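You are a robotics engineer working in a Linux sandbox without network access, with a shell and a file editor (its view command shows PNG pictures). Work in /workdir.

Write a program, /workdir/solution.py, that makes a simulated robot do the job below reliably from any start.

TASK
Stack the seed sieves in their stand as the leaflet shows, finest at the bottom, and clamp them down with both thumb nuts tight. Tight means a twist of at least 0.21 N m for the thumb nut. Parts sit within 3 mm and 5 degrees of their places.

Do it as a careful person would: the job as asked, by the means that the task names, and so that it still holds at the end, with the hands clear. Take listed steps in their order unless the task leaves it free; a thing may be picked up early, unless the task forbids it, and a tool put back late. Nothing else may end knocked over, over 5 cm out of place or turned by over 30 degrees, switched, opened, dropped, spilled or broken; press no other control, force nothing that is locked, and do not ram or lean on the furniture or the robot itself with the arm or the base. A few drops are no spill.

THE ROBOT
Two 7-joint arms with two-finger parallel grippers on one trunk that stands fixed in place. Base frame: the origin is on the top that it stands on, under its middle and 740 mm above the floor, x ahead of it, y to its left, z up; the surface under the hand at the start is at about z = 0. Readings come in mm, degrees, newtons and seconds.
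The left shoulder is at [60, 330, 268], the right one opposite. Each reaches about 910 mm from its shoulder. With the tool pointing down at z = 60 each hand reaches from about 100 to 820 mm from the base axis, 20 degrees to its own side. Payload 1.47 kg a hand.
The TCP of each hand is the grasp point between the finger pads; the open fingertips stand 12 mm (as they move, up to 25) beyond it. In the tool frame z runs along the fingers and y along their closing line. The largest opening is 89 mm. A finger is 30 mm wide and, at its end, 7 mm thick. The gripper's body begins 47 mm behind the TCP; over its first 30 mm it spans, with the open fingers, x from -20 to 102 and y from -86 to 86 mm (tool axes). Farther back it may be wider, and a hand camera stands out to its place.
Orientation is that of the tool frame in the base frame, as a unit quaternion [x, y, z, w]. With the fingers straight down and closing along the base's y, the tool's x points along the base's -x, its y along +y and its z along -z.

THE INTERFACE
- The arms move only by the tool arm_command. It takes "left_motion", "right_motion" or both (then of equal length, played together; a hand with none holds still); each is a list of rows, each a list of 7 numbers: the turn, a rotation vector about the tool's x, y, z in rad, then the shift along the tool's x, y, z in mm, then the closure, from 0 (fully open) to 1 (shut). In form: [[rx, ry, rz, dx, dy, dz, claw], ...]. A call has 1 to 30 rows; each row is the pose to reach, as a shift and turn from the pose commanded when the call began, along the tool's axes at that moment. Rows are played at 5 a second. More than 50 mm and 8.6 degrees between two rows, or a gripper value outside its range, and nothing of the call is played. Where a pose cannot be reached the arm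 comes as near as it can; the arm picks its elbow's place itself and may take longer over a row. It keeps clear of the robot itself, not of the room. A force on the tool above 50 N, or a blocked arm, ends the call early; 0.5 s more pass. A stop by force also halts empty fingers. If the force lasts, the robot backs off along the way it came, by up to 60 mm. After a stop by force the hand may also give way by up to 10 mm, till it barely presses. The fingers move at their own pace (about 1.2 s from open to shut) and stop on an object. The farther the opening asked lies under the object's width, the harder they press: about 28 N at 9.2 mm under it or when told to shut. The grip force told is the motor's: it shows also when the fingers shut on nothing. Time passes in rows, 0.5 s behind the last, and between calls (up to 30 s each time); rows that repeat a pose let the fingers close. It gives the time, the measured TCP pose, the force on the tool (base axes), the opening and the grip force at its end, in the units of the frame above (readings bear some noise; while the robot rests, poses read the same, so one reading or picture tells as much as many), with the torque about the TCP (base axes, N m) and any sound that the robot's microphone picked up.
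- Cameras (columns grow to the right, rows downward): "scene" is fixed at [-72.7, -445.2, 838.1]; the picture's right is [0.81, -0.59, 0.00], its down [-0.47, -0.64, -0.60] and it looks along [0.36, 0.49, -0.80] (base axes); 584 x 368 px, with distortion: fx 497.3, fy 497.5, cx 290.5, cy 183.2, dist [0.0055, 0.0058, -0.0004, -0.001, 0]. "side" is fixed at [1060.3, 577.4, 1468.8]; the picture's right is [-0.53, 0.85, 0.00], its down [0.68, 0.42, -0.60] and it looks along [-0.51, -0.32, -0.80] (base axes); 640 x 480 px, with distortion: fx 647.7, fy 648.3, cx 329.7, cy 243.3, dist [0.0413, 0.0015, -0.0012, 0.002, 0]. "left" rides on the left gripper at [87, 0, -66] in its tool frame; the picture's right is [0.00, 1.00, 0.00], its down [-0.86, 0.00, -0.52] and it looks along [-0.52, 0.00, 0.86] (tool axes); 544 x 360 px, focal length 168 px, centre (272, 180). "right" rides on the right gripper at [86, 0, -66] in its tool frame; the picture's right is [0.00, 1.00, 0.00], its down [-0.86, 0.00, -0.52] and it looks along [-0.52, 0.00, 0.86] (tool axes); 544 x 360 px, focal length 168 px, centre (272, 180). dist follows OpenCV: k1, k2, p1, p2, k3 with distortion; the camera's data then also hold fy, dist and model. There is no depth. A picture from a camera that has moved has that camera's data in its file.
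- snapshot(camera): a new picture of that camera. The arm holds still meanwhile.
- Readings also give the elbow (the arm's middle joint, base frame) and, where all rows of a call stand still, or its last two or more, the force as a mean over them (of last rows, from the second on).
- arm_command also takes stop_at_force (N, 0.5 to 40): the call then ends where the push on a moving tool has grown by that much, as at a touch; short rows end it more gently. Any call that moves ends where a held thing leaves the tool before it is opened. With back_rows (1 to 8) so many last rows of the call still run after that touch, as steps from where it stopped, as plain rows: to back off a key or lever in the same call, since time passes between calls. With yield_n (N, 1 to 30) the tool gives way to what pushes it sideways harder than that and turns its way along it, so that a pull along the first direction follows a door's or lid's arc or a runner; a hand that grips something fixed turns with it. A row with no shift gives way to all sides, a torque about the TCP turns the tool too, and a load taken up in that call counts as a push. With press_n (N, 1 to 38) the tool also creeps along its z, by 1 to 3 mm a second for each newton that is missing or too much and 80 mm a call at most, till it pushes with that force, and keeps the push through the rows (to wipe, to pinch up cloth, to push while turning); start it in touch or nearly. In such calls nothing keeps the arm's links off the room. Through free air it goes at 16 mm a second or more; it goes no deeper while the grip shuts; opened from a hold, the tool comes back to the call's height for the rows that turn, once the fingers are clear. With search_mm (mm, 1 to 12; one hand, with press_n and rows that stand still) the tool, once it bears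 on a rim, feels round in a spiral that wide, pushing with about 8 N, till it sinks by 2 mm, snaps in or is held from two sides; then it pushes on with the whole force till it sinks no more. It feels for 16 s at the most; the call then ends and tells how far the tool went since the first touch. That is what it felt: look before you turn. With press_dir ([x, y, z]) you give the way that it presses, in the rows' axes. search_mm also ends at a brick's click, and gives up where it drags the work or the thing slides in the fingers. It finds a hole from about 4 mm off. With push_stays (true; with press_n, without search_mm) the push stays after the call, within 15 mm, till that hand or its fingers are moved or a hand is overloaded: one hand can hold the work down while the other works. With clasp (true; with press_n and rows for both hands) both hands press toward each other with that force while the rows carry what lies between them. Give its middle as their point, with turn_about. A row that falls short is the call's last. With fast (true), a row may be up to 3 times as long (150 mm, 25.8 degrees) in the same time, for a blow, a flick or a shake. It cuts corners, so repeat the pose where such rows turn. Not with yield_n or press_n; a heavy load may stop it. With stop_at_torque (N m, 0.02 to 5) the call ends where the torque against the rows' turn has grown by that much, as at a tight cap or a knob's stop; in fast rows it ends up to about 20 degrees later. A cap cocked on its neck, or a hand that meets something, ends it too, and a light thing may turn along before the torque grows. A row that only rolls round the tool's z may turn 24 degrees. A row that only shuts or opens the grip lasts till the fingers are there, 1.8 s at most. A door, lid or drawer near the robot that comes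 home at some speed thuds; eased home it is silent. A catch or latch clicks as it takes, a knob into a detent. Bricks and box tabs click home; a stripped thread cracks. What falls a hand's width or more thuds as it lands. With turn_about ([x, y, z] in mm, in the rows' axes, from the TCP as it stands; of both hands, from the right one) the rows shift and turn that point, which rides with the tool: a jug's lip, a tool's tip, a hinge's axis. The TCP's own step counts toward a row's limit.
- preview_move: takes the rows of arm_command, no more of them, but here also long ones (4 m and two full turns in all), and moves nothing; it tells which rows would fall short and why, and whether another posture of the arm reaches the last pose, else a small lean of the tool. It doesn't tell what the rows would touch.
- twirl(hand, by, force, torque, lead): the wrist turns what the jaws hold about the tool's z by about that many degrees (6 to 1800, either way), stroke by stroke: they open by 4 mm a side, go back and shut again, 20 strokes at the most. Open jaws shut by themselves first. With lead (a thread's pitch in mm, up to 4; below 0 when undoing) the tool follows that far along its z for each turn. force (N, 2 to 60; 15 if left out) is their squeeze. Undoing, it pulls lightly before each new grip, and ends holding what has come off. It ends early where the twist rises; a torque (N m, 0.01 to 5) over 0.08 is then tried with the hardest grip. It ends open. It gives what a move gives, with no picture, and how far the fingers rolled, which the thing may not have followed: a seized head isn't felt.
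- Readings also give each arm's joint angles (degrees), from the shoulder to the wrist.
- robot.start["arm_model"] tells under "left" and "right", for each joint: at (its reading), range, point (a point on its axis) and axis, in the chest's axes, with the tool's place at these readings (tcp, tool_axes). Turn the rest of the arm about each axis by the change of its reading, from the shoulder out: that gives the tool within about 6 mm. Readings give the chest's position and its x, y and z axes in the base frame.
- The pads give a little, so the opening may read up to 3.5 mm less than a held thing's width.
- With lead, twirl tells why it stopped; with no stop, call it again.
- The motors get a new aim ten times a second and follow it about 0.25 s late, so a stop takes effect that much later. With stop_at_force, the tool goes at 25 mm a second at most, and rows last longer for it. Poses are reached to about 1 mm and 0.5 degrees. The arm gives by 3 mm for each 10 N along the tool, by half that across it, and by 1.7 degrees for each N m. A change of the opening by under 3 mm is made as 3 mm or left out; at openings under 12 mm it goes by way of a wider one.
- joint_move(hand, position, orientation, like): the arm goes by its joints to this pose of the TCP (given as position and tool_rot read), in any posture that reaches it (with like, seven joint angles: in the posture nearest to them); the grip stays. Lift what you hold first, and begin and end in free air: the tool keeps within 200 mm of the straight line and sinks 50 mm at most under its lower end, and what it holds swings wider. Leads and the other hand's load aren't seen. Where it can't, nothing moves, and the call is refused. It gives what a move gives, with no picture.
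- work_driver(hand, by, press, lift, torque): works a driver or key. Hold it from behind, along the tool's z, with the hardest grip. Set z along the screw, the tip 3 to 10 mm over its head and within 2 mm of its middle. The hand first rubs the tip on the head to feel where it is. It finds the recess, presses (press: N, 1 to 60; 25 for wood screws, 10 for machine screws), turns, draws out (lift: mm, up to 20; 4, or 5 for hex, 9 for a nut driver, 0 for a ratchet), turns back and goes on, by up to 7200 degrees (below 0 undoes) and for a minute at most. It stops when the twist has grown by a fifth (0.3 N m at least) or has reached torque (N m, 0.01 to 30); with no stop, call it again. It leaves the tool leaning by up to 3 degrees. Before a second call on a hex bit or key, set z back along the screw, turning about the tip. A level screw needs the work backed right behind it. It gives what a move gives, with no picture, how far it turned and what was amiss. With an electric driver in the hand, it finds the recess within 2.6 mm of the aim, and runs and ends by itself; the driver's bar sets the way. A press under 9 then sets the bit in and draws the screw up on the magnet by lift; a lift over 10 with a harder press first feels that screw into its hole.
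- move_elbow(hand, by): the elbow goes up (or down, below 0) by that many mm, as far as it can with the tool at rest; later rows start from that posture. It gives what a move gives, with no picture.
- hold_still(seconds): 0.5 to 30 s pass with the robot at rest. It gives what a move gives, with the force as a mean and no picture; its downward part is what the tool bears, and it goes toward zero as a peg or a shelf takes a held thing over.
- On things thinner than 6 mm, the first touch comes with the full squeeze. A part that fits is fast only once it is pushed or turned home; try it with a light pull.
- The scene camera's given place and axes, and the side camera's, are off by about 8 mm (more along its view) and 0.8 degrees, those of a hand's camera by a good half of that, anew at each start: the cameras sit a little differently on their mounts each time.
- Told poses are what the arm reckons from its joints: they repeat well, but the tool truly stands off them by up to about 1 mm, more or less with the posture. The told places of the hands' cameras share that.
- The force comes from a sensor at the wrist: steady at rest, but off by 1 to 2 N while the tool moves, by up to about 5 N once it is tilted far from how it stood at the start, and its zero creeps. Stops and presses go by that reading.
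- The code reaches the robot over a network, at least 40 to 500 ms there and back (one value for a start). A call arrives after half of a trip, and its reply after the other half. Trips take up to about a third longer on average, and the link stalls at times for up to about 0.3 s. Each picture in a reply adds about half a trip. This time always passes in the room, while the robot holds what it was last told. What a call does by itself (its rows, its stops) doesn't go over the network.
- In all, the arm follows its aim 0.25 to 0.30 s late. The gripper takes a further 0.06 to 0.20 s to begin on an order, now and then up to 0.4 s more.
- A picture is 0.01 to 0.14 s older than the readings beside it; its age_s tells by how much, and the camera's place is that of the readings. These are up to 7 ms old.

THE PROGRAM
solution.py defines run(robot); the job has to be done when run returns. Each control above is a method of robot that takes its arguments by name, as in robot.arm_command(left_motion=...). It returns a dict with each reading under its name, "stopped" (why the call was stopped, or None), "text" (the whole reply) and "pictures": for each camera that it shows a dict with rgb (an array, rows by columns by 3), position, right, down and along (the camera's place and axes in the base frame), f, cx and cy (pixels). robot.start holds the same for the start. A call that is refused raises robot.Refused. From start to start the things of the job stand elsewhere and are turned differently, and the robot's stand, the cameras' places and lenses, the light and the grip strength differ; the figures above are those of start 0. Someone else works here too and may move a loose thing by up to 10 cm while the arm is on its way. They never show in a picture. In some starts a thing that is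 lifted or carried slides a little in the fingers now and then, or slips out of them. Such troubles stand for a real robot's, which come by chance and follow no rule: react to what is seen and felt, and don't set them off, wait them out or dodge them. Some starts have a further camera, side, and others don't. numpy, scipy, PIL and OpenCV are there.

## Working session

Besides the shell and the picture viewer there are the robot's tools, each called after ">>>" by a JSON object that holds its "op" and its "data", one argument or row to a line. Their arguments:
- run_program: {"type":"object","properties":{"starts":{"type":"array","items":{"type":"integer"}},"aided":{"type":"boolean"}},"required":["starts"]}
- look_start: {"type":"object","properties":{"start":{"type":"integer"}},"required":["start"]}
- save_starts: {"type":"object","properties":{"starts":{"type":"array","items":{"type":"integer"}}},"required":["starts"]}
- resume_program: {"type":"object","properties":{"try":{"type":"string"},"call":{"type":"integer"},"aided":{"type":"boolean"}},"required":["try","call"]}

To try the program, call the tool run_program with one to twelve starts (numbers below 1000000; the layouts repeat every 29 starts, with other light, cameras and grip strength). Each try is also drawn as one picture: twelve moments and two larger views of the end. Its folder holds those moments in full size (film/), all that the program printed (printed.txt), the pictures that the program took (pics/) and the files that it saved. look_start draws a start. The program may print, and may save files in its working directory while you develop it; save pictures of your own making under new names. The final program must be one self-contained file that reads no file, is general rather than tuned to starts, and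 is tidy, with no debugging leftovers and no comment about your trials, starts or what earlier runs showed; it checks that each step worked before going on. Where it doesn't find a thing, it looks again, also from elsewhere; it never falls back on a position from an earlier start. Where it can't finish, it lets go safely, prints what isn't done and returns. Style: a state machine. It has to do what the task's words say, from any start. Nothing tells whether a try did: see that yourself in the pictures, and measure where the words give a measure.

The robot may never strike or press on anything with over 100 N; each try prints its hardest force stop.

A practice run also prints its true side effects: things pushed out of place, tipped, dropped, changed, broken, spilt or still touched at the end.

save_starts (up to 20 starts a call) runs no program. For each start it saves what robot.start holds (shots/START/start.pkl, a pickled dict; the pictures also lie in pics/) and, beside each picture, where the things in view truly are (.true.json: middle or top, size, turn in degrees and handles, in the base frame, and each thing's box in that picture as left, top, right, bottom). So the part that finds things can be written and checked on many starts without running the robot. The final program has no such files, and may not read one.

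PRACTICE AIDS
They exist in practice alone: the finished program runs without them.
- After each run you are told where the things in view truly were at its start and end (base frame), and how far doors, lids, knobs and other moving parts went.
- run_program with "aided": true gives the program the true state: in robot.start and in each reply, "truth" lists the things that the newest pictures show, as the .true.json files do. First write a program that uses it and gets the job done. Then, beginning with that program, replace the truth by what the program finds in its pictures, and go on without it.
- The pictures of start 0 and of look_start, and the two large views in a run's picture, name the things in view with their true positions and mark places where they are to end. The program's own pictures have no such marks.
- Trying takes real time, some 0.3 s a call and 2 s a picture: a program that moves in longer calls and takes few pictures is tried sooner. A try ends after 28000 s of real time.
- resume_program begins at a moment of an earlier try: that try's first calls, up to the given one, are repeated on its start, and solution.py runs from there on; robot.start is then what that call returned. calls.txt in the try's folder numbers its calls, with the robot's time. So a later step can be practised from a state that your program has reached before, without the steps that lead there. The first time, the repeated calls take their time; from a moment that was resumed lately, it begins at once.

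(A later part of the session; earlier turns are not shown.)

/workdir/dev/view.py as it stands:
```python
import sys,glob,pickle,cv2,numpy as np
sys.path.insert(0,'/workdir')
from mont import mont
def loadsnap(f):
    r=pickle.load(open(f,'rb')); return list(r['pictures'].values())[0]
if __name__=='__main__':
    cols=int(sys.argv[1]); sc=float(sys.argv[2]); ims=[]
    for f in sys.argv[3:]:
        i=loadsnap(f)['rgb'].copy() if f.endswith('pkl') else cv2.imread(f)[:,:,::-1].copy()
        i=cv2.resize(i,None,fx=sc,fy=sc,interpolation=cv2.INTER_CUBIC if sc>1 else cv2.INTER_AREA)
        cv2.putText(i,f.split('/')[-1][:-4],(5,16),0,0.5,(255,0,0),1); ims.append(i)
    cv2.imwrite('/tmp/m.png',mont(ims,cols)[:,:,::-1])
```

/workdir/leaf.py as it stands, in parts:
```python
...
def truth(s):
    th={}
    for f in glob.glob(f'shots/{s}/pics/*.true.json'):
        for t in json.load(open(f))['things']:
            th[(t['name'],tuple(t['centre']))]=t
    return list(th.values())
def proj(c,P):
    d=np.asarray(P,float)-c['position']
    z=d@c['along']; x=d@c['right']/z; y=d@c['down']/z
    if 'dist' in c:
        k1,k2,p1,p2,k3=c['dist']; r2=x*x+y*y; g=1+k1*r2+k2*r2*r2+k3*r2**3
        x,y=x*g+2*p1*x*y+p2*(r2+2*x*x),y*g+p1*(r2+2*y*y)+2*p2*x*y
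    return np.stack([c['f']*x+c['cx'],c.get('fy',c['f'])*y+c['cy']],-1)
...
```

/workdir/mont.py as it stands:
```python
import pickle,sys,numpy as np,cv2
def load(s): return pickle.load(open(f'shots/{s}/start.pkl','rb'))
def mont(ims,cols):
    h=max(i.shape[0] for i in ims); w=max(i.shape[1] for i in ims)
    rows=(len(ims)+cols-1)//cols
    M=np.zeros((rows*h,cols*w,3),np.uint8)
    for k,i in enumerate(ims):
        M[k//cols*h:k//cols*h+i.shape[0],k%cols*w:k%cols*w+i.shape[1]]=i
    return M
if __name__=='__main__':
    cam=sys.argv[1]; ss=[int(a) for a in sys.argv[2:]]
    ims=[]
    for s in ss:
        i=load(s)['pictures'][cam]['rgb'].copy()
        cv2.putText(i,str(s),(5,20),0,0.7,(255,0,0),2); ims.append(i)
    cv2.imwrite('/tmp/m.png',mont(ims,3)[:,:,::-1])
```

View /tmp/m.png

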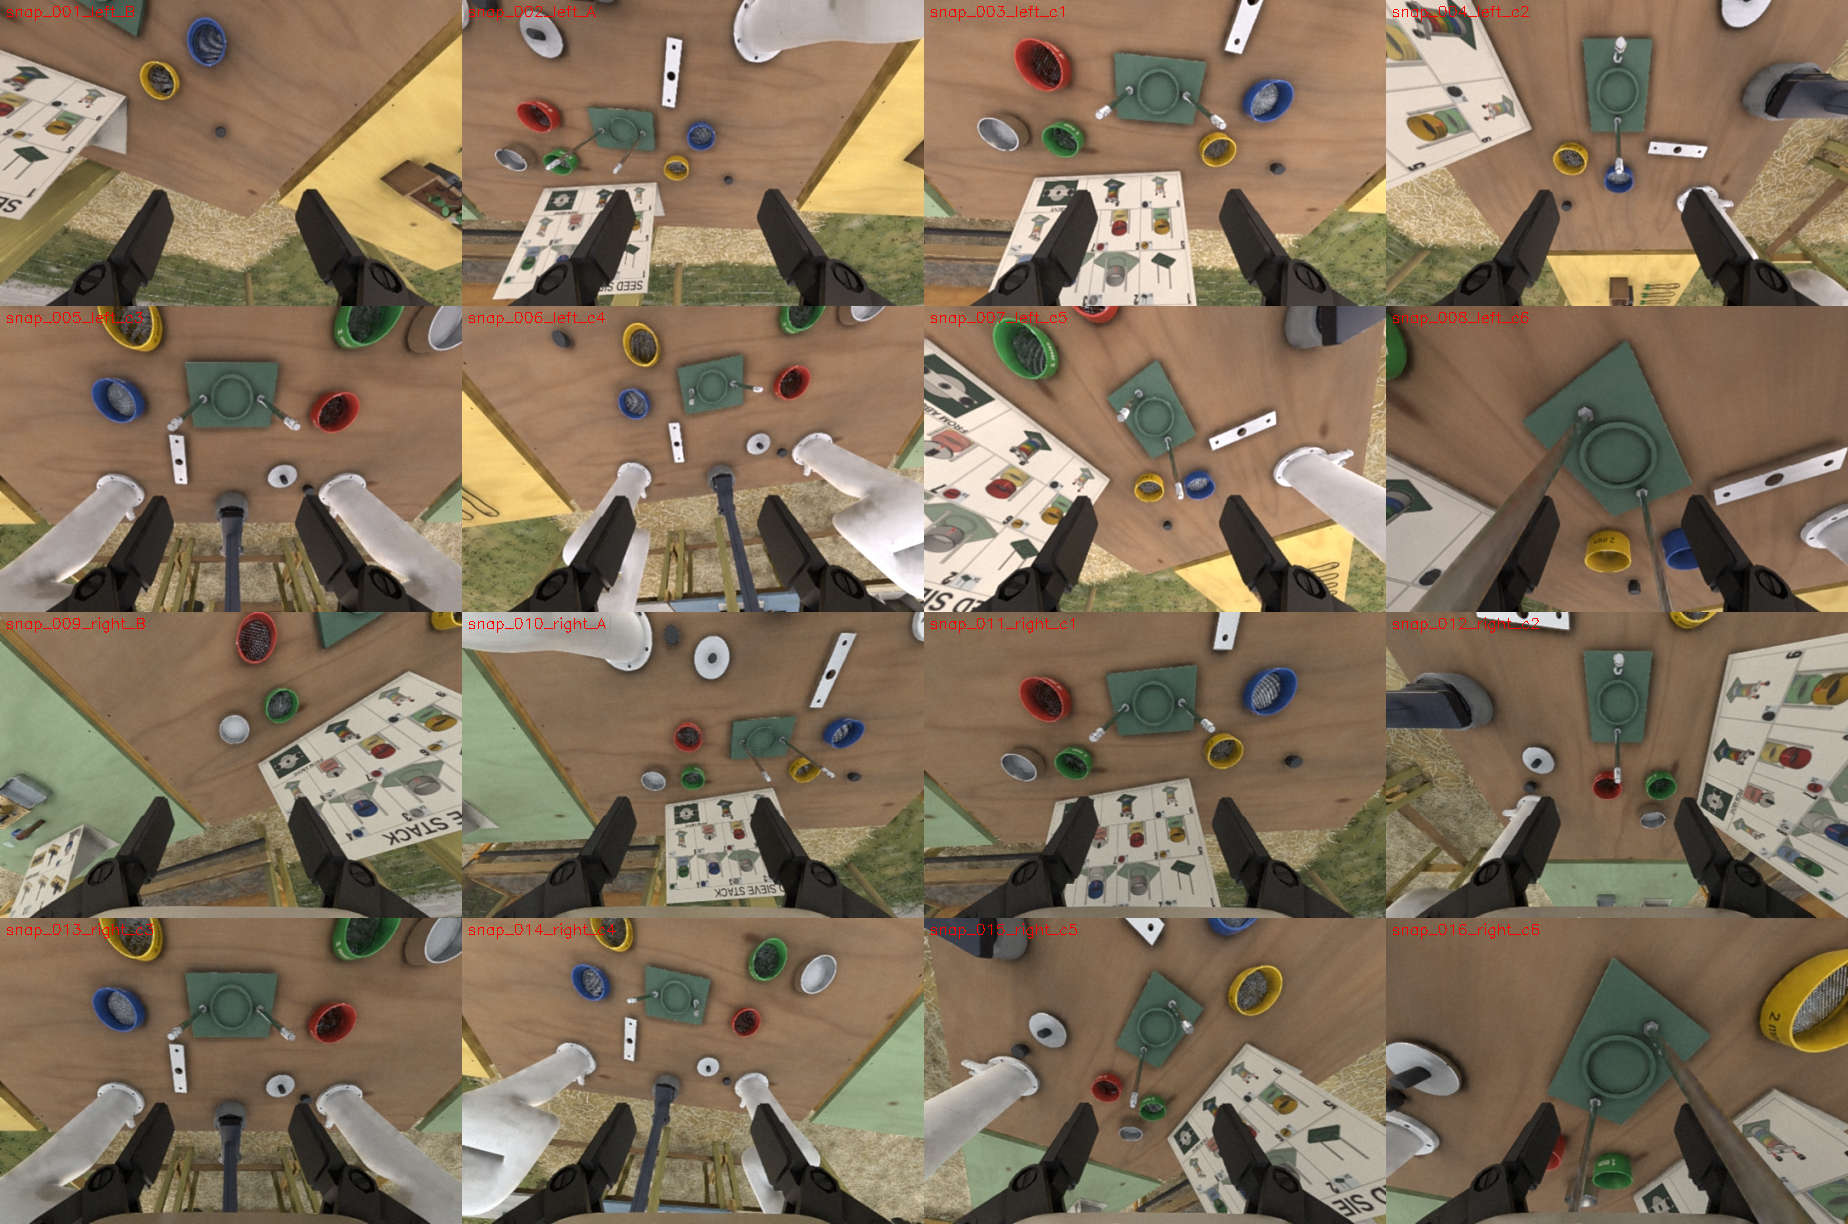

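```bash
cd /workdir; cat > /tmp/a.py <<'E'
import sys; sys.path.insert(0,'/workdir/dev')
from ortho import *
from leaf import truth
from scipy.ndimage import map_coordinates
import collections
np.set_printoptions(precision=2,suppress=True,linewidth=200)
D=collections.defaultdict(list)
a=np.linspace(0,2*np.pi,24,endpoint=False); C=np.stack([np.cos(a),np.sin(a),0*a],1)
def samp(im,p): 
    p=p[(p[:,0]>0)&(p[:,0]<543)&(p[:,1]>0)&(p[:,1]<200)]
    return im[p[:,1].round().astype(int),p[:,0].round().astype(int)]
for s in [1,2,3,5,6,7,8,9,10,11,12,13]:
  T=truth(s); W=[]
  for f in sorted(glob.glob(f'runs/011_start{s}/snap_*.pkl')):
    c=loadsnap(f); im=c['rgb'].astype(float)+1
    X,Y=np.meshgrid(np.arange(100,500,8.),np.arange(-420,420,8.)); P=np.stack([X.ravel(),Y.ravel(),0*X.ravel()],1); P=P[(P-c['position'])@c['along']>20]
    w=np.median(samp(im,proj(c,P)),0); W.append(w)
    if 'c6' in f: continue
    L=np.log(im/w); F=np.dstack([L[...,0]-L[...,1],L[...,2]-L[...,1],L[...,1]])
    D['wood'].append(samp(F,proj(c,P))[::20])
    for t in T:
        n=t['name']; o=np.array([*t['centre'][:2],0])
        if (o-c['position'])@c['along']<50: continue
        if 'seed sieve' in n and 'leaf' not in n: 
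            u=o-c['position']; u[2]=0; u/=np.linalg.norm(u); P=o+C[C@u>0.5]*37+[0,0,26]
        elif 'pan' in n: P=o+C*22+[0,0,36]
        elif 'lid' in n: P=o+C*30+[0,0,10]; D['knob'].append(samp(F,proj(c,o+C*2+[0,0,27])))
        elif 'nut' in n: P=o+C*6+[0,0,23]
        elif 'bar' in n: y=np.radians(t['yaw']); P=o+np.outer([-40,-30,-20,20,30,40],[np.cos(y),np.sin(y),0])+[0,0,14]
        elif 'stand' in n: P=o+C*50+[0,0,16]
        else: y=np.radians(t['yaw']); P=o+np.outer(np.arange(-200,200,20),[np.cos(y),np.sin(y),0])+np.array([-np.sin(y),np.cos(y),0])*-80+[0,0,20]
        D[n].append(samp(F,proj(c,P)))
  W=np.array(W); print(s,W[:8,1].round(),(W[:8,0]/W[:8,1])[[1,2,4,7]],(W[:8,2]/W[:8,1])[[1,2,4,7]],W[9].round())
for n,v in D.items():
    v=np.concatenate(v); print(f'{n:20}',*[np.percentile(v[:,k],[3,15,50,85,97]) for k in range(3)])
E
python3 /tmp/a.py
```

```text
1 [75. 74. 66. 69. 71. 74. 68. 70.] [1.19 1.2  1.18 1.17] [0.81 0.8  0.82 0.8 ] [103.  87.  70.]
2 [101.  96.  97.  94.  95. 103.  95.  92.] [1.26 1.26 1.26 1.2 ] [0.79 0.79 0.79 0.8 ] [113.  90.  73.]
3 [91. 94. 80. 80. 88. 79. 83. 80.] [1.32 1.34 1.32 1.3 ] [0.76 0.75 0.76 0.76] [140. 110.  89.]
5 [ 97. 110. 108.  94. 101.  97.  99. 112.] [1.23 1.24 1.24 1.12] [0.78 0.78 0.78 0.79] [133. 100.  76.]
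6 [95. 85. 92. 88. 90. 87. 90. 94.] [1.26 1.26 1.26 1.23] [0.76 0.76 0.77 0.78] [127.  97.  75.]
7 [90. 89. 89. 83. 87. 92. 81. 79.] [1.25 1.25 1.25 1.14] [0.77 0.78 0.77 0.78] [122.  98.  77.]
8 [ 99. 109. 110.  96. 111. 107. 101. 105.] [1.34 1.34 1.34 1.25] [0.76 0.76 0.77 0.76] [126.  97.  75.]
9 [ 97. 102. 104.  94. 106. 100.  94.  91.] [1.16 1.16 1.15 1.07] [0.81 0.82 0.81 0.81] [129. 105.  84.]
10 [94. 89. 94. 94. 92. 92. 85. 98.] [1.22 1.23 1.24 1.22] [0.82 0.82 0.83 0.84] [113.  95.  81.]
11 [104. 111. 120. 111. 105. 114. 119.  95.] [1.29 1.29 1.3  1.31] [0.79 0.79 0.79 0.8 ] [125. 101.  78.]
12 [91. 83. 81. 84. 85. 85. 72. 73.] [1.28 1.28 1.29 1.26] [0.77 0.78 0.79 0.81] [117.  93.  73.]
13 [74. 85. 82. 78. 80. 77. 81. 77.] [1.31 1.3  1.3  1.23] [0.78 0.77 0.78 0.78] [102.  79.  62.]
wood                 [-0.51 -0.23  0.    0.03  0.06] [-0.17 -0.04 -0.01  0.09  0.28] [-0.75 -0.23  0.    0.1   0.51]
catch pan            [-0.27 -0.25 -0.24 -0.22 -0.19] [0.22 0.25 0.27 0.29 0.31] [-0.34 -0.18  0.11  0.46  0.6 ]
blue seed sieve      [-0.87 -0.79 -0.67 -0.26 -0.04] [0.09 0.53 0.84 0.91 0.97] [-1.06 -0.89 -0.67 -0.12  0.09]
green seed sieve     [-1.14 -1.04 -0.94 -0.51 -0.09] [-0.54 -0.48 -0.41 -0.2  -0.08] [-0.58 -0.34 -0.11  0.15  0.29]
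yellow seed sieve    [-0.05  0.    0.04  0.07  0.09] [-1.76 -1.41 -1.17 -0.59 -0.26] [-0.31 -0.16  0.06  0.32  0.58]
red seed sieve       [0.12 0.45 0.94 1.05 1.16] [-0.07 -0.01  0.05  0.12  0.18] [-1.57 -1.31 -1.05 -0.28 -0.02]
knob                 [-0.29 -0.26 -0.23 -0.2  -0.17] [0.22 0.25 0.28 0.31 0.34] [-1.18 -0.97 -0.46 -0.03  0.52]
sieve lid            [-0.26 -0.25 -0.23 -0.21 -0.13] [0.18 0.24 0.27 0.28 0.3 ] [-0.09  0.42  0.56  0.65  0.7 ]
clamp bar            [-0.25 -0.24 -0.23 -0.21 -0.19] [0.21 0.24 0.26 0.27 0.29] [0.69 0.72 0.78 0.86 0.99]
thumb nut            [-0.28 -0.26 -0.23 -0.14 -0.02] [0.03 0.21 0.28 0.31 0.33] [-0.85 -0.49 -0.42 -0.33  0.01]
seed sieve leaflet   [-0.4  -0.34 -0.18 -0.16 -0.14] [0.01 0.07 0.14 0.17 0.19] [-0.52 -0.4   0.6   0.74  0.79]
sieve stand          [-0.52 -0.49 -0.46 -0.43 -0.27] [0.05 0.08 0.1  0.12 0.22] [-0.53 -0.3  -0.16 -0.06  0.03]
```

```bash
cd /workdir && ls && ls dev runs && cat dev/xlib2.py && cat dev/xlib.py && cat dev/view.py dev/ortho.py leaf.py
```

```text
dev
leaf.py
mont.py
pics
runs
shots
solution.py
start0
summ.py
dev:
__pycache__
ortho.py
view.py
xlib.py
xlib2.py

runs:
002_start1
004_start0
005_start0
006_start0
007_start0
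008_start11
009_start4
010_start4
011_start1
011_start10
011_start11
011_start12
011_start13
011_start2
011_start3
011_start5
011_start6
011_start7
011_start8
011_start9
import numpy as np, cv2, pickle, time
from scipy.spatial.transform import Rotation as Rot
from xlib import down
class X:
    def __init__(s,robot):
        s.r=robot; s.last=robot.start; s.n=0; s.quiet=True
        s.claw={h:(0. if s.last[h+'_opening']>85 else 1.) for h in('left','right')}
        s.cmd={h:s.pose(h) for h in('left','right')}
    def pose(s,h):
        return np.array(s.last[h+'_position'],float), Rot.from_quat(s.last[h+'_tool_rot']).as_matrix()
    def rows(s,h,p,R,claw,step=40,astep=7.5):
        p0,R0=s.cmd[h]; d=R0.T@(np.array(p,float)-p0); w=Rot.from_matrix(R0.T@R).as_rotvec()
        n=int(max(1,np.ceil(np.linalg.norm(d)/step),np.ceil(np.degrees(np.linalg.norm(w))/astep)))
        return [[*map(float,w*k/n),*map(float,d*k/n),float(claw)] for k in range(1,n+1)]
    def rep(s,tag,h,p,R):
        q,Q=s.pose(h); L=s.last
        if s.quiet and not L['stopped'] and np.linalg.norm(q-p)<2: return
        print(tag,h[0],'at',np.round(q,1),'err',np.round(q-p,1),'j7',L[h+'_joint angles'][6],'F',L[h+'_ft_force'],'T',L[h+'_torque'],'op',L[h+'_opening'],'STOP' if L['stopped'] else '')
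        ex=[l for l in L['text'].split('\n') if not l.startswith(('left_','right_','time','chest','stops so far','left joints allow','right joints allow'))]
        ex=[l for l in ex if 'by as much as was asked' not in l]
        if ex: print('    ',ex)
    def go(s,h,p=None,R=None,claw=None,step=40,hold=0,**kw):
        if p is None: p=s.cmd[h][0]
        p=np.array(p,float)
        if R is None: R=s.cmd[h][1]
        if claw is None: claw=s.claw[h]
        s.claw[h]=claw
        p0=s.cmd[h][0]; rows=s.rows(h,p,R,claw,step); rows+=[rows[-1]]*hold
        assert len(rows)<=30
        s.last=s.r.arm_command(**{h+'_motion':rows},**kw)
        s.cmd[h]=(p,R)
        s.rep('go',h,p,R)
        if s.last['stopped'] and "row's line" in s.last['stopped']:
            q=s.pose(h)[0]; u=(p-p0)/np.linalg.norm(p-p0); s.cmd[h]=(p0+u*((q-p0)@u),R)
        elif s.last['stopped'] or 'press_n' in kw or 'out of reach' in s.last['text']: s.cmd[h]=s.pose(h)
        return s.last
    def call(s,name,h,**kw):
        s.last=getattr(s.r,name)(hand=h,**kw); s.rep(name,h,*s.cmd[h]); s.cmd[h]=s.pose(h); return s.last
    def snap(s,cam,name=None):
        r=s.r.snapshot(camera=cam); s.n+=1
        r['state']={k:v for k,v in s.last.items() if k not in('pictures','arm_model')}
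        pickle.dump(r,open(f'snap_{s.n:03d}_{name or cam}.pkl','wb'))
        return r
    def truth(s,name,r=None):
        return [t for t in (r or s.last)['truth'] if name in t['name']]

    def tr(s,name,cam):
        r=s.snap(cam,name.replace(' ','_')); print('   truth',[(t['centre'],t['yaw'],t['tilt'],t['foot_top_z'],{k:v for k,v in t.items() if k not in('name','centre','yaw','tilt','foot_top_z','size','box')}) for t in s.truth(name,r)])
import numpy as np, cv2, pickle, time
from scipy.spatial.transform import Rotation as Rot
def down(yaw, tilt=0.0):
    """tool pointing down, camera side (tool x) toward base direction yaw; tilt>0 swings fingers toward the camera side"""
    a=np.radians(yaw); x=np.array([np.cos(a),np.sin(a),0]); z=np.array([0,0,-1.]); y=np.cross(z,x)
    return np.column_stack([x,y,z])@Rot.from_rotvec([0,np.radians(tilt),0]).as_matrix()
class X:
    def __init__(s,robot):
        s.r=robot; s.last=robot.start; s.claw={'left':0.,'right':0.}; s.n=0
    def pose(s,h):
        return np.array(s.last[h+'_position'],float), Rot.from_quat(s.last[h+'_tool_rot']).as_matrix()
    def rows(s,h,p,R,claw,step=40,astep=7.5):
        p0,R0=s.pose(h); d=R0.T@(np.array(p,float)-p0); w=Rot.from_matrix(R0.T@R).as_rotvec()
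        n=int(max(1,np.ceil(np.linalg.norm(d)/step),np.ceil(np.degrees(np.linalg.norm(w))/astep)))
        return [[*map(float,w*k/n),*map(float,d*k/n),float(claw)] for k in range(1,n+1)]
    def go(s,h,p,R=None,claw=None,step=40,verbose=False,**kw):
        if R is None: R=s.pose(h)[1]
        if claw is None: claw=s.claw[h]
        s.claw[h]=claw
        rows=s.rows(h,p,R,claw,step)
        t=time.time()
        s.last=s.r.arm_command(**{h+'_motion':rows[:30]},**kw)
        q,Q=s.pose(h)
        print('go',h,np.round(p,1),'err',np.round(q-p,1),np.round(np.degrees(Rot.from_matrix(Q@R.T).as_rotvec()),2),'J',s.last[h+'_joint angles'],'F',s.last[h+'_ft_force'],s.last['stopped'],list(s.last['pictures']),'t',s.last['time'])
        if verbose: print(s.last['text'])
        return s.last
    def jm(s,h,p,R,like=None):
        kw={} if like is None else {'like':like}
        try:
            s.last=s.r.joint_move(hand=h,position=[float(v) for v in p],orientation=[float(v) for v in Rot.from_matrix(R).as_quat()],**kw)
        except s.r.Refused as e:
            print('refused',e); return
        q,Q=s.pose(h)
        print('jm',h,np.round(p,1),'err',np.round(q-p,1),'J',s.last[h+'_joint angles'],s.last['stopped'])
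    def snap(s,cam,name=None):
        r=s.r.snapshot(camera=cam); s.n+=1
        pickle.dump(r,open(f'snap_{s.n:03d}_{name or cam}.pkl','wb'))
        return r
    def campose(s,campos,target,up=(0,0,1)):
        """tool pose which puts the camera at campos looking at target (picture's down along -up)"""
        al=np.array(target,float)-campos; al/=np.linalg.norm(al)
        rt=np.cross(al,up); rt/=np.linalg.norm(rt); dn=np.cross(al,rt)
        C=np.column_stack([[0,1,0],[-0.856,0,-0.517],[-0.517,0,0.856]])
        R=Rot.from_matrix(np.column_stack([rt,dn,al])@C.T).as_matrix()
        return np.array(campos)-R@np.array([86.5,0,-66]),R
import sys,glob,pickle,cv2,numpy as np
sys.path.insert(0,'/workdir')
from mont import mont
def loadsnap(f):
    r=pickle.load(open(f,'rb')); return list(r['pictures'].values())[0]
if __name__=='__main__':
    cols=int(sys.argv[1]); sc=float(sys.argv[2]); ims=[]
    for f in sys.argv[3:]:
        i=loadsnap(f)['rgb'].copy() if f.endswith('pkl') else cv2.imread(f)[:,:,::-1].copy()
        i=cv2.resize(i,None,fx=sc,fy=sc,interpolation=cv2.INTER_CUBIC if sc>1 else cv2.INTER_AREA)
        cv2.putText(i,f.split('/')[-1][:-4],(5,16),0,0.5,(255,0,0),1); ims.append(i)
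    cv2.imwrite('/tmp/m.png',mont(ims,cols)[:,:,::-1])
import sys; sys.path.insert(0,'/workdir'); sys.path.insert(0,'/workdir/dev')
from view import *
from leaf import proj
def ortho(c,o,eu,ev,ur,vr,sc=3,grid=10,lab=20):
    u,v=np.meshgrid(np.arange(ur[0],ur[1],1/sc),np.arange(vr[1],vr[0],-1/sc))
    P=np.array(o,float)+u[...,None]*np.array(eu,float)+v[...,None]*np.array(ev,float)
    p=proj(c,P).astype(np.float32)
    i=cv2.remap(c['rgb'],p[...,0],p[...,1],cv2.INTER_CUBIC)
    if grid:
        g=i.copy()
        for a in range(int(np.ceil(ur[0]/grid))*grid,int(ur[1]),grid):
            x=int(round((a-ur[0])*sc)); cv2.line(g,(x,0),(x,g.shape[0]),(0,255,255),1)
        for a in range(int(np.ceil(vr[0]/grid))*grid,int(vr[1]),grid):
            y=int(round((vr[1]-a)*sc)); cv2.line(g,(0,y),(g.shape[1],y),(0,255,255),1)
        i=cv2.addWeighted(i,.8,g,.2,0)
        for a in range(int(np.ceil(ur[0]/lab))*lab,int(ur[1]),lab):
            cv2.putText(i,str(a),(int((a-ur[0])*sc)-8,i.shape[0]-4),0,0.35,(255,0,255),1)
        for a in range(int(np.ceil(vr[0]/lab))*lab,int(vr[1]),lab):
            cv2.putText(i,str(a),(0,int((vr[1]-a)*sc)+4),0,0.35,(255,0,255),1)
    return i
def out(ims,cols=None): cv2.imwrite('/tmp/m.png',mont(ims,cols or len(ims))[:,:,::-1])
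import pickle,json,glob,numpy as np,cv2
from mont import *
def truth(s):
    th={}
    for f in glob.glob(f'shots/{s}/pics/*.true.json'):
        for t in json.load(open(f))['things']:
            th[(t['name'],tuple(t['centre']))]=t
    return list(th.values())
def proj(c,P):
    d=np.asarray(P,float)-c['position']
    z=d@c['along']; x=d@c['right']/z; y=d@c['down']/z
    if 'dist' in c:
        k1,k2,p1,p2,k3=c['dist']; r2=x*x+y*y; g=1+k1*r2+k2*r2*r2+k3*r2**3
        x,y=x*g+2*p1*x*y+p2*(r2+2*x*x),y*g+p1*(r2+2*y*y)+2*p2*x*y
    return np.stack([c['f']*x+c['cx'],c.get('fy',c['f'])*y+c['cy']],-1)
if __name__=='__main__':
  ims=[]
  for s in range(29):
    st=load(s); L=[t for t in truth(s) if 'leaflet' in t['name']][0]
    a=np.radians(L['yaw']); ex=np.array([np.cos(a),np.sin(a),0]); ey=np.array([-np.sin(a),np.cos(a),0])
    c=np.array(L['centre']); c[2]=0
    u,v=np.meshgrid(np.linspace(-220,220,330),np.linspace(1.03,-0.03,250))
    P=c+u[...,None]*ex+(-96+v*165)[...,None]*ey+(v*265)[...,None]*np.array([0,0,1])
    cam=st['pictures']['left']
    p=proj(cam,P).astype(np.float32)
    i=cv2.remap(cam['rgb'],p[...,0],p[...,1],cv2.INTER_CUBIC)
    cv2.putText(i,str(s),(5,20),0,0.7,(255,0,0),2); ims.append(i)
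  cv2.imwrite('/tmp/m.png',mont(ims,6)[:,:,::-1])
```

```bash
cd /workdir && cat solution.py && cat summ.py && python3 summ.py | head -80
```

```text
import sys; sys.path.insert(0,'/workdir/dev')
from xlib2 import *
def run(robot):
    x=X(robot)
    S=np.array(x.truth('stand',robot.start)[0]['centre'][:2])
    Y=lambda h,y: down(360-y if h=='left' else y)
    M=lambda h,p: np.array(p,float)*[1,1 if h=='left' else -1,1]
    def go(h,p,y):
        x.go(h,p,Y(h,y)); x.cmd[h]=x.pose(h)
    for h in('left','right'):
        x.go(h,[*x.pose(h)[0][:2],350]); go(h,M(h,[300,450,350]),130)
    for h in('left','right'):
        go(h,M(h,[400,330,350]),150); x.snap(h,h+'_B')
        go(h,M(h,[230,190,350]),175); x.snap(h,h+'_A')
        s=1 if h=='left' else -1
        go(h,[S[0]+40,S[1],270],175); x.snap(h,h+'_c1')
        go(h,[S[0],S[1]+s*40,270],90); x.snap(h,h+'_c2')
        go(h,[S[0]-40,S[1],270],0); x.snap(h,h+'_c3')
        go(h,[S[0]-40,S[1]+s*60,400],10); x.snap(h,h+'_c4')
        go(h,[*S,270],122);  x.snap(h,h+'_c5')
        go(h,[*S,100],122);  x.snap(h,h+'_c6')
        go(h,[*S,300],122)
        go(h,M(h,[300,450,350]),130)
import json,glob,pickle
for s in range(40):
    th={}
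    for f in glob.glob(f'shots/{s}/pics/*.true.json'):
        for t in json.load(open(f))['things']:
            th[(t['name'],tuple(t['centre']))]=t
    st=pickle.load(open(f'shots/{s}/start.pkl','rb'))
    print(s, list(st['pictures']), st['left_position'], st['right_position'], st['chest position'])
    print('   ', '; '.join(f"{k[0].replace(' seed sieve','').replace('seed sieve ','').replace('sieve ','')} {int(k[1][0])},{int(k[1][1])}"+(f" yaw{int(t['yaw'])}" if k[0] in('clamp bar','sieve stand','seed sieve leaflet') else '') for k,t in sorted(th.items())))
    sz={(k[0],tuple(t['size'])) for k,t in th.items()}
    if s==0: sz0=sz
    if sz-sz0: print('    SIZES', sz-sz0)
0 ['scene', 'right', 'left', 'side'] [446.8, 120.0, 269.3] [430.4, -169.3, 283.3] [0.1, 0.1, 268.1]
    blue 220,357; catch pan 223,-302; clamp bar 381,50 yaw-84; green 411,-99; red 272,-130; leaflet 604,22 yaw-94; lid 143,189; stand 270,50 yaw-90; thumb nut 55,-126; thumb nut 359,356; yellow 446,312
1 ['scene', 'right', 'left', 'side'] [437.8, 148.3, 257.4] [421.9, -190.6, 303.3] [0.1, -0.1, 267.8]
    blue 233,282; catch pan 339,-347; clamp bar 125,100 yaw145; green 357,-150; red 106,-84; leaflet 632,18 yaw-96; lid 454,69; stand 320,50 yaw-90; thumb nut 81,-220; thumb nut 343,400; yellow 426,235
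2 ['scene', 'right', 'left', 'side'] [449.7, 108.4, 248.8] [373.2, -274.4, 322.8] [0.1, 0.0, 268.1]
    blue 325,195; catch pan 444,-311; clamp bar 188,135 yaw-128; green 411,-166; red 225,-198; leaflet 711,40 yaw-92; lid 523,-51; stand 370,0 yaw-90; thumb nut 120,-204; thumb nut 428,259; yellow 539,134
3 ['scene', 'right', 'left', 'side'] [453.3, 94.6, 270.8] [413.9, -206.4, 313.9] [-0.1, 0.1, 267.9]
    blue 290,356; catch pan 220,-173; clamp bar 204,-17 yaw102; green 517,-107; red 347,-154; leaflet 717,27 yaw-92; lid 207,193; stand 370,0 yaw-90; thumb nut 443,-265; thumb nut 525,213; yellow 539,47
4 ['scene', 'right', 'left', 'side'] [403.3, 226.9, 324.3] [354.7, -166.1, 337.3] [0.0, -0.1, 267.9]
    blue 304,309; catch pan 481,-235; clamp bar 203,119 yaw-178; green 418,-73; red 193,-100; leaflet 674,207 yaw-83; lid 481,382; stand 370,100 yaw-90; thumb nut 394,-155; thumb nut 513,288; yellow 417,251
5 ['scene', 'right', 'left', 'side'] [406.3, 221.5, 282.0] [374.0, -115.9, 297.5] [0.0, 0.1, 267.9]
    blue 333,423; catch pan 519,-193; clamp bar 207,95 yaw-39; green 431,-69; red 230,-32; leaflet 608,157 yaw-88; lid 182,236; stand 370,100 yaw-90; thumb nut 270,275; thumb nut 348,-280; yellow 381,253
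6 ['scene', 'right', 'left', 'side'] [462.2, -19.9, 264.3] [492.2, -404.8, 294.1] [0.0, -0.0, 267.9]
    blue 294,171; catch pan 173,-406; clamp bar 480,-120 yaw-63; green 425,-260; red 148,-197; leaflet 639,-4 yaw-90; lid 163,18; stand 320,-50 yaw-90; thumb nut 351,-357; thumb nut 359,323; yellow 438,133
7 ['scene', 'right', 'left', 'side'] [462.3, 24.9, 297.4] [441.2, -483.7, 345.0] [0.0, -0.0, 268.0]
    blue 350,265; catch pan 248,-401; clamp bar 183,-117 yaw85; green 454,-202; red 340,-216; leaflet 625,-148 yaw-93; lid 260,107; stand 370,-50 yaw-90; thumb nut 308,-306; thumb nut 424,216; yellow 396,119
8 ['scene', 'right', 'left', 'side'] [458.2, 64.6, 347.3] [362.2, -288.7, 310.0] [-0.0, 0.1, 268.0]
    blue 156,194; catch pan 424,-334; clamp bar 137,-19 yaw-107; green 413,-161; red 291,-244; leaflet 668,-18 yaw-84; lid 340,161; stand 370,0 yaw-90; thumb nut 274,-365; thumb nut 323,332; yellow 466,189
9 ['scene', 'right', 'left', 'side'] [368.4, 133.3, 308.1] [333.2, -205.6, 355.3] [0.1, -0.0, 268.0]
    blue 305,375; catch pan 422,-267; clamp bar 212,48 yaw-84; green 387,-125; red 238,-165; leaflet 644,-27 yaw-92; lid 232,215; stand 320,50 yaw-90; thumb nut 132,-197; thumb nut 400,288; yellow 460,155
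10 ['scene', 'right', 'left', 'side'] [388.6, 49.8, 307.9] [416.2, -334.5, 284.7] [-0.0, -0.0, 267.9]
    blue 216,193; catch pan 470,-423; clamp bar 502,-178 yaw90; green 357,-258; red 134,-141; leaflet 688,-103 yaw-98; lid 137,73; stand 370,-50 yaw-90; thumb nut 232,-238; thumb nut 397,276; yellow 470,110
11 ['scene', 'right', 'left', 'side'] [434.3, 160.3, 272.7] [420.0, -195.9, 284.9] [0.1, 0.1, 267.8]
    blue 316,223; catch pan 434,-341; clamp bar 169,135 yaw174; green 440,-210; red 293,-211; leaflet 647,-112 yaw-82; lid 116,-141; stand 320,0 yaw-90; thumb nut 71,-224; thumb nut 484,343; yellow 436,156
12 ['scene', 'right', 'left', 'side'] [441.3, 139.4, 292.7] [371.2, -125.4, 335.5] [0.2, -0.1, 268.0]
    blue 346,366; catch pan 217,-324; clamp bar 238,78 yaw-70; green 305,-104; red 112,32; leaflet 694,49 yaw-89; lid 205,218; stand 370,50 yaw-90; thumb nut 353,-201; thumb nut 551,274; yellow 460,230
13 ['scene', 'right', 'left', 'side'] [375.6, 270.6, 310.7] [511.0, -78.0, 270.3] [0.2, 0.1, 267.8]
    blue 224,390; catch pan 467,-221; clamp bar 145,205 yaw79; green 448,-59; red 337,-87; leaflet 642,196 yaw-94; lid 182,17; stand 370,100 yaw-90; thumb nut 253,-118; thumb nut 444,401; yellow 411,282
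14 ['scene', 'right', 'left', 'side'] [462.8, -8.9, 287.5] [398.4, -381.3, 319.6] [-0.0, -0.1, 268.0]
    blue 298,296; catch pan 400,-376; clamp bar 204,-80 yaw-174; green 440,-254; red 219,-244; leaflet 649,-118 yaw-100; lid 191,111; stand 370,-100 yaw-90; thumb nut 264,-365; thumb nut 498,252; yellow 411,115
15 ['scene', 'right', 'left', 'side'] [456.0, 78.7, 275.4] [399.4, -233.7, 316.9] [0.1, -0.0, 268.0]
    blue 336,415; catch pan 487,-316; clamp bar 154,-12 yaw150; green 511,-159; red 155,-133; leaflet 715,12 yaw-88; lid 313,198; stand 370,0 yaw-90; thumb nut 304,-193; thumb nut 310,337; yellow 467,241
16 ['scene', 'right', 'left', 'side'] [445.9, 125.9, 273.5] [364.9, -141.1, 325.5] [-0.2, -0.0, 268.0]
    blue 299,318; catch pan 505,-27; clamp bar 146,-17 yaw-42; green 507,-198; red 375,-237; leaflet 702,79 yaw-99; lid 199,133; stand 370,0 yaw-90; thumb nut 237,-181; thumb nut 503,312; yellow 383,184
17 ['scene', 'right', 'left', 'side'] [444.9, 128.4, 277.2] [368.6, -279.8, 336.8] [0.1, -0.0, 267.9]
    blue 437,403; catch pan 530,-341; clamp bar 139,-37 yaw57; green 508,-162; red 207,-210; leaflet 696,13 yaw-95; lid 233,152; stand 370,0 yaw-90; thumb nut 313,-297; thumb nut 507,297; yellow 410,176
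18 ['scene', 'right', 'left', 'side'] [430.5, 170.6, 280.5] [405.0, -224.7, 322.6] [-0.0, 0.0, 268.0]
    blue 193,386; catch pan 392,-325; clamp bar 136,25 yaw-119; green 394,-103; red 262,-195; leaflet 629,104 yaw-102; lid 155,216; stand 320,50 yaw-90; thumb nut 290,-299; thumb nut 376,397; yellow 325,243
19 ['scene', 'right', 'left', 'side'] [431.2, 168.8, 247.7] [393.6, -243.8, 278.1] [0.0, -0.1, 267.9]
    blue 331,292; catch pan 422,-277; clamp bar 521,-84 yaw65; green 350,-136; red 186,-9; leaflet 687,51 yaw-88; lid 103,179; stand 370,50 yaw-90; thumb nut 149,-159; thumb nut 370,193; yellow 497,133
20 ['scene', 'right', 'left', 'side'] [380.3, 92.4, 326.9] [395.9, -240.0, 297.2] [0.0, 0.0, 268.0]
    blue 400,300; catch pan 502,-305; clamp bar 178,-8 yaw-56; green 506,-142; red 207,-153; leaflet 688,-36 yaw-94; lid 234,128; stand 370,-50 yaw-90; thumb nut 241,-345; thumb nut 458,184; yellow 365,167
21 ['scene', 'right', 'left', 'side'] [461.8, -35.9, 255.5] [423.1, -481.1, 286.5] [-0.1, 0.2, 268.2]
    blue 148,173; catch pan 285,-458; clamp bar 137,-70 yaw-156; green 386,-299; red 265,-288; leaflet 628,-95 yaw-97; lid 158,41; stand 320,-100 yaw-90; thumb nut 150,-166; thumb nut 310,60; yellow 444,135
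22 ['scene', 'right', 'left', 'side'] [503.5, 69.8, 352.3] [367.9, -281.0, 322.3] [-0.1, -0.1, 267.8]
    blue 165,179; catch pan 441,-273; clamp bar 152,-14 yaw-108; green 506,-128; red 196,-261; leaflet 702,-61 yaw-88; lid 497,372; stand 370,0 yaw-90; thumb nut 282,-239; thumb nut 324,187; yellow 440,161
23 ['scene', 'right', 'left', 'side'] [445.9, 122.0, 279.2] [406.1, -221.5, 298.6] [-0.1, 0.1, 268.0]
    blue 268,297; catch pan 436,-324; clamp bar 158,-21 yaw-124; green 479,-164; red 297,-194; leaflet 667,69 yaw-84; lid 271,157; stand 370,0 yaw-90; thumb nut 198,-351; thumb nut 404,301; yellow 422,181
24 ['scene', 'right', 'left', 'side'] [405.8, 223.0, 265.8] [445.6, -125.1, 270.7] [0.2, 0.1, 268.1]
    blue 247,436; catch pan 414,-292; clamp bar 100,203 yaw-46; green 434,-130; red 153,-94; leaflet 617,52 yaw-96; lid 155,27; stand 320,50 yaw-90; thumb nut 224,-293; thumb nut 352,327; yellow 328,217
25 ['scene', 'right', 'left', 'side'] [462.6, 1.9, 324.7] [444.4, -461.4, 296.1] [0.0, 0.1, 268.0]
    blue 200,264; catch pan 414,-387; clamp bar 156,35 yaw-145; green 374,-251; red 179,-191; leaflet 645,73 yaw-92; lid 297,119; stand 320,-50 yaw-90; thumb nut 278,-253; thumb nut 304,249; yellow 425,129
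26 ['scene', 'right', 'left', 'side'] [372.2, 122.2, 343.9] [438.7, -267.6, 260.7] [0.1, -0.3, 268.2]
    blue 250,335; catch pan 461,-298; clamp bar 511,-77 yaw78; green 341,-173; red 217,-96; leaflet 682,15 yaw-88; lid 349,164; stand 370,0 yaw-90; thumb nut 311,-278; thumb nut 372,255; yellow 468,217
27 ['scene', 'right', 'left', 'side'] [349.8, 176.8, 343.6] [372.9, -119.3, 347.5] [-0.1, -0.0, 268.0]
    blue 401,433; catch pan 403,-212; clamp bar 167,55 yaw150; green 476,-82; red 176,-76; leaflet 694,56 yaw-80; lid 237,230; stand 370,100 yaw-90; thumb nut 310,-135; thumb nut 333,264; yellow 504,222
28 ['scene', 'right', 'left', 'side'] [406.2, 221.3, 311.3] [432.3, -166.5, 287.7] [-0.1, 0.0, 268.0]
    blue 233,356; catch pan 407,-246; clamp bar 238,148 yaw119; green 514,-61; red 163,-25; leaflet 712,-9 yaw-85; lid 580,282; stand 370,50 yaw-90; thumb nut 193,-211; thumb nut 392,216; yellow 521,97
29 ['scene', 'right', 'left', 'side'] [374.4, 115.5, 306.3] [363.8, -144.5, 352.1] [-0.1, 0.1, 267.9]
    blue 220,357; catch pan 223,-302; clamp bar 381,50 yaw-84; green 411,-99; red 272,-130; leaflet 604,22 yaw-94; lid 143,189; stand 270,50 yaw-90; thumb nut 55,-126; thumb nut 359,356; yellow 446,312
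30 ['scene', 'right', 'left', 'side'] [370.6, 126.7, 348.2] [363.2, -146.5, 330.8] [-0.0, 0.1, 268.0]
    blue 233,282; catch pan 339,-347; clamp bar 125,100 yaw145; green 357,-150; red 106,-84; leaflet 632,18 yaw-96; lid 454,69; stand 320,50 yaw-90; thumb nut 81,-220; thumb nut 343,400; yellow 426,235
31 ['scene', 'right', 'left', 'side'] [375.9, 109.6, 349.5] [427.3, -281.8, 252.9] [-0.1, 0.1, 268.1]
    blue 325,195; catch pan 444,-311; clamp bar 188,135 yaw-128; green 411,-166; red 225,-198; leaflet 711,40 yaw-92; lid 523,-51; stand 370,0 yaw-90; thumb nut 120,-204; thumb nut 428,259; yellow 539,134
32 ['scene', 'right', 'left', 'side'] [370.9, 125.2, 320.3] [408.5, -217.5, 308.9] [0.1, 0.1, 268.1]
    blue 290,356; catch pan 220,-173; clamp bar 204,-17 yaw102; green 517,-107; red 347,-154; leaflet 717,27 yaw-92; lid 207,193; stand 370,0 yaw-90; thumb nut 443,-265; thumb nut 525,213; yellow 539,47
33 ['scene', 'right', 'left', 'side'] [341.9, 190.3, 349.3] [353.2, -168.8, 338.2] [-0.0, 0.0, 268.1]
    blue 304,309; catch pan 481,-235; clamp bar 203,119 yaw-178; green 418,-73; red 193,-100; leaflet 674,207 yaw-83; lid 481,382; stand 370,100 yaw-90; thumb nut 394,-155; thumb nut 513,288; yellow 417,251
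34 ['scene', 'right', 'left', 'side'] [339.8, 194.5, 354.9] [381.3, -89.9, 319.6] [0.0, -0.1, 267.9]
    blue 333,423; catch pan 519,-193; clamp bar 207,95 yaw-39; green 431,-69; red 230,-32; leaflet 608,157 yaw-88; lid 182,236; stand 370,100 yaw-90; thumb nut 270,275; thumb nut 348,-280; yellow 381,253
35 ['scene', 'right', 'left', 'side'] [389.5, 41.1, 334.3] [413.4, -338.1, 262.4] [-0.0, 0.1, 268.0]
    blue 294,171; catch pan 173,-406; clamp bar 480,-120 yaw-63; green 425,-260; red 148,-197; leaflet 639,-4 yaw-90; lid 163,18; stand 320,-50 yaw-90; thumb nut 351,-357; thumb nut 359,323; yellow 438,133
36 ['scene', 'right', 'left', 'side'] [389.6, 42.4, 292.5] [412.2, -476.2, 332.6] [-0.1, -0.1, 267.9]
    blue 350,265; catch pan 248,-401; clamp bar 183,-117 yaw85; green 454,-202; red 340,-216; leaflet 625,-148 yaw-93; lid 260,107; stand 370,-50 yaw-90; thumb nut 308,-306; thumb nut 424,216; yellow 396,120
37 ['scene', 'right', 'left', 'side'] [379.6, 95.9, 325.5] [389.1, -251.0, 342.9] [-0.0, 0.1, 268.0]
    blue 156,194; catch pan 424,-334; clamp bar 137,-19 yaw-107; green 413,-161; red 291,-244; leaflet 668,-18 yaw-84; lid 340,161; stand 370,0 yaw-90; thumb nut 274,-365; thumb nut 323,332; yellow 466,189
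38 ['scene', 'right', 'left', 'side'] [361.1, 151.3, 326.1] [421.9, -190.7, 289.5] [0.1, -0.0, 267.9]
    blue 305,375; catch pan 422,-267; clamp bar 212,48 yaw-84; green 387,-125; red 238,-165; leaflet 644,-27 yaw-92; lid 232,215; stand 320,50 yaw-90; thumb nut 132,-197; thumb nut 400,288; yellow 460,155
39 ['scene', 'right', 'left', 'side'] [461.8, 28.5, 252.7] [366.1, -282.9, 351.6] [-0.1, -0.1, 267.9]
    blue 216,193; catch pan 470,-423; clamp bar 502,-178 yaw90; green 357,-258; red 134,-141; leaflet 688,-103 yaw-98; lid 137,73; stand 370,-50 yaw-90; thumb nut 232,-238; thumb nut 397,276; yellow 470,110
```

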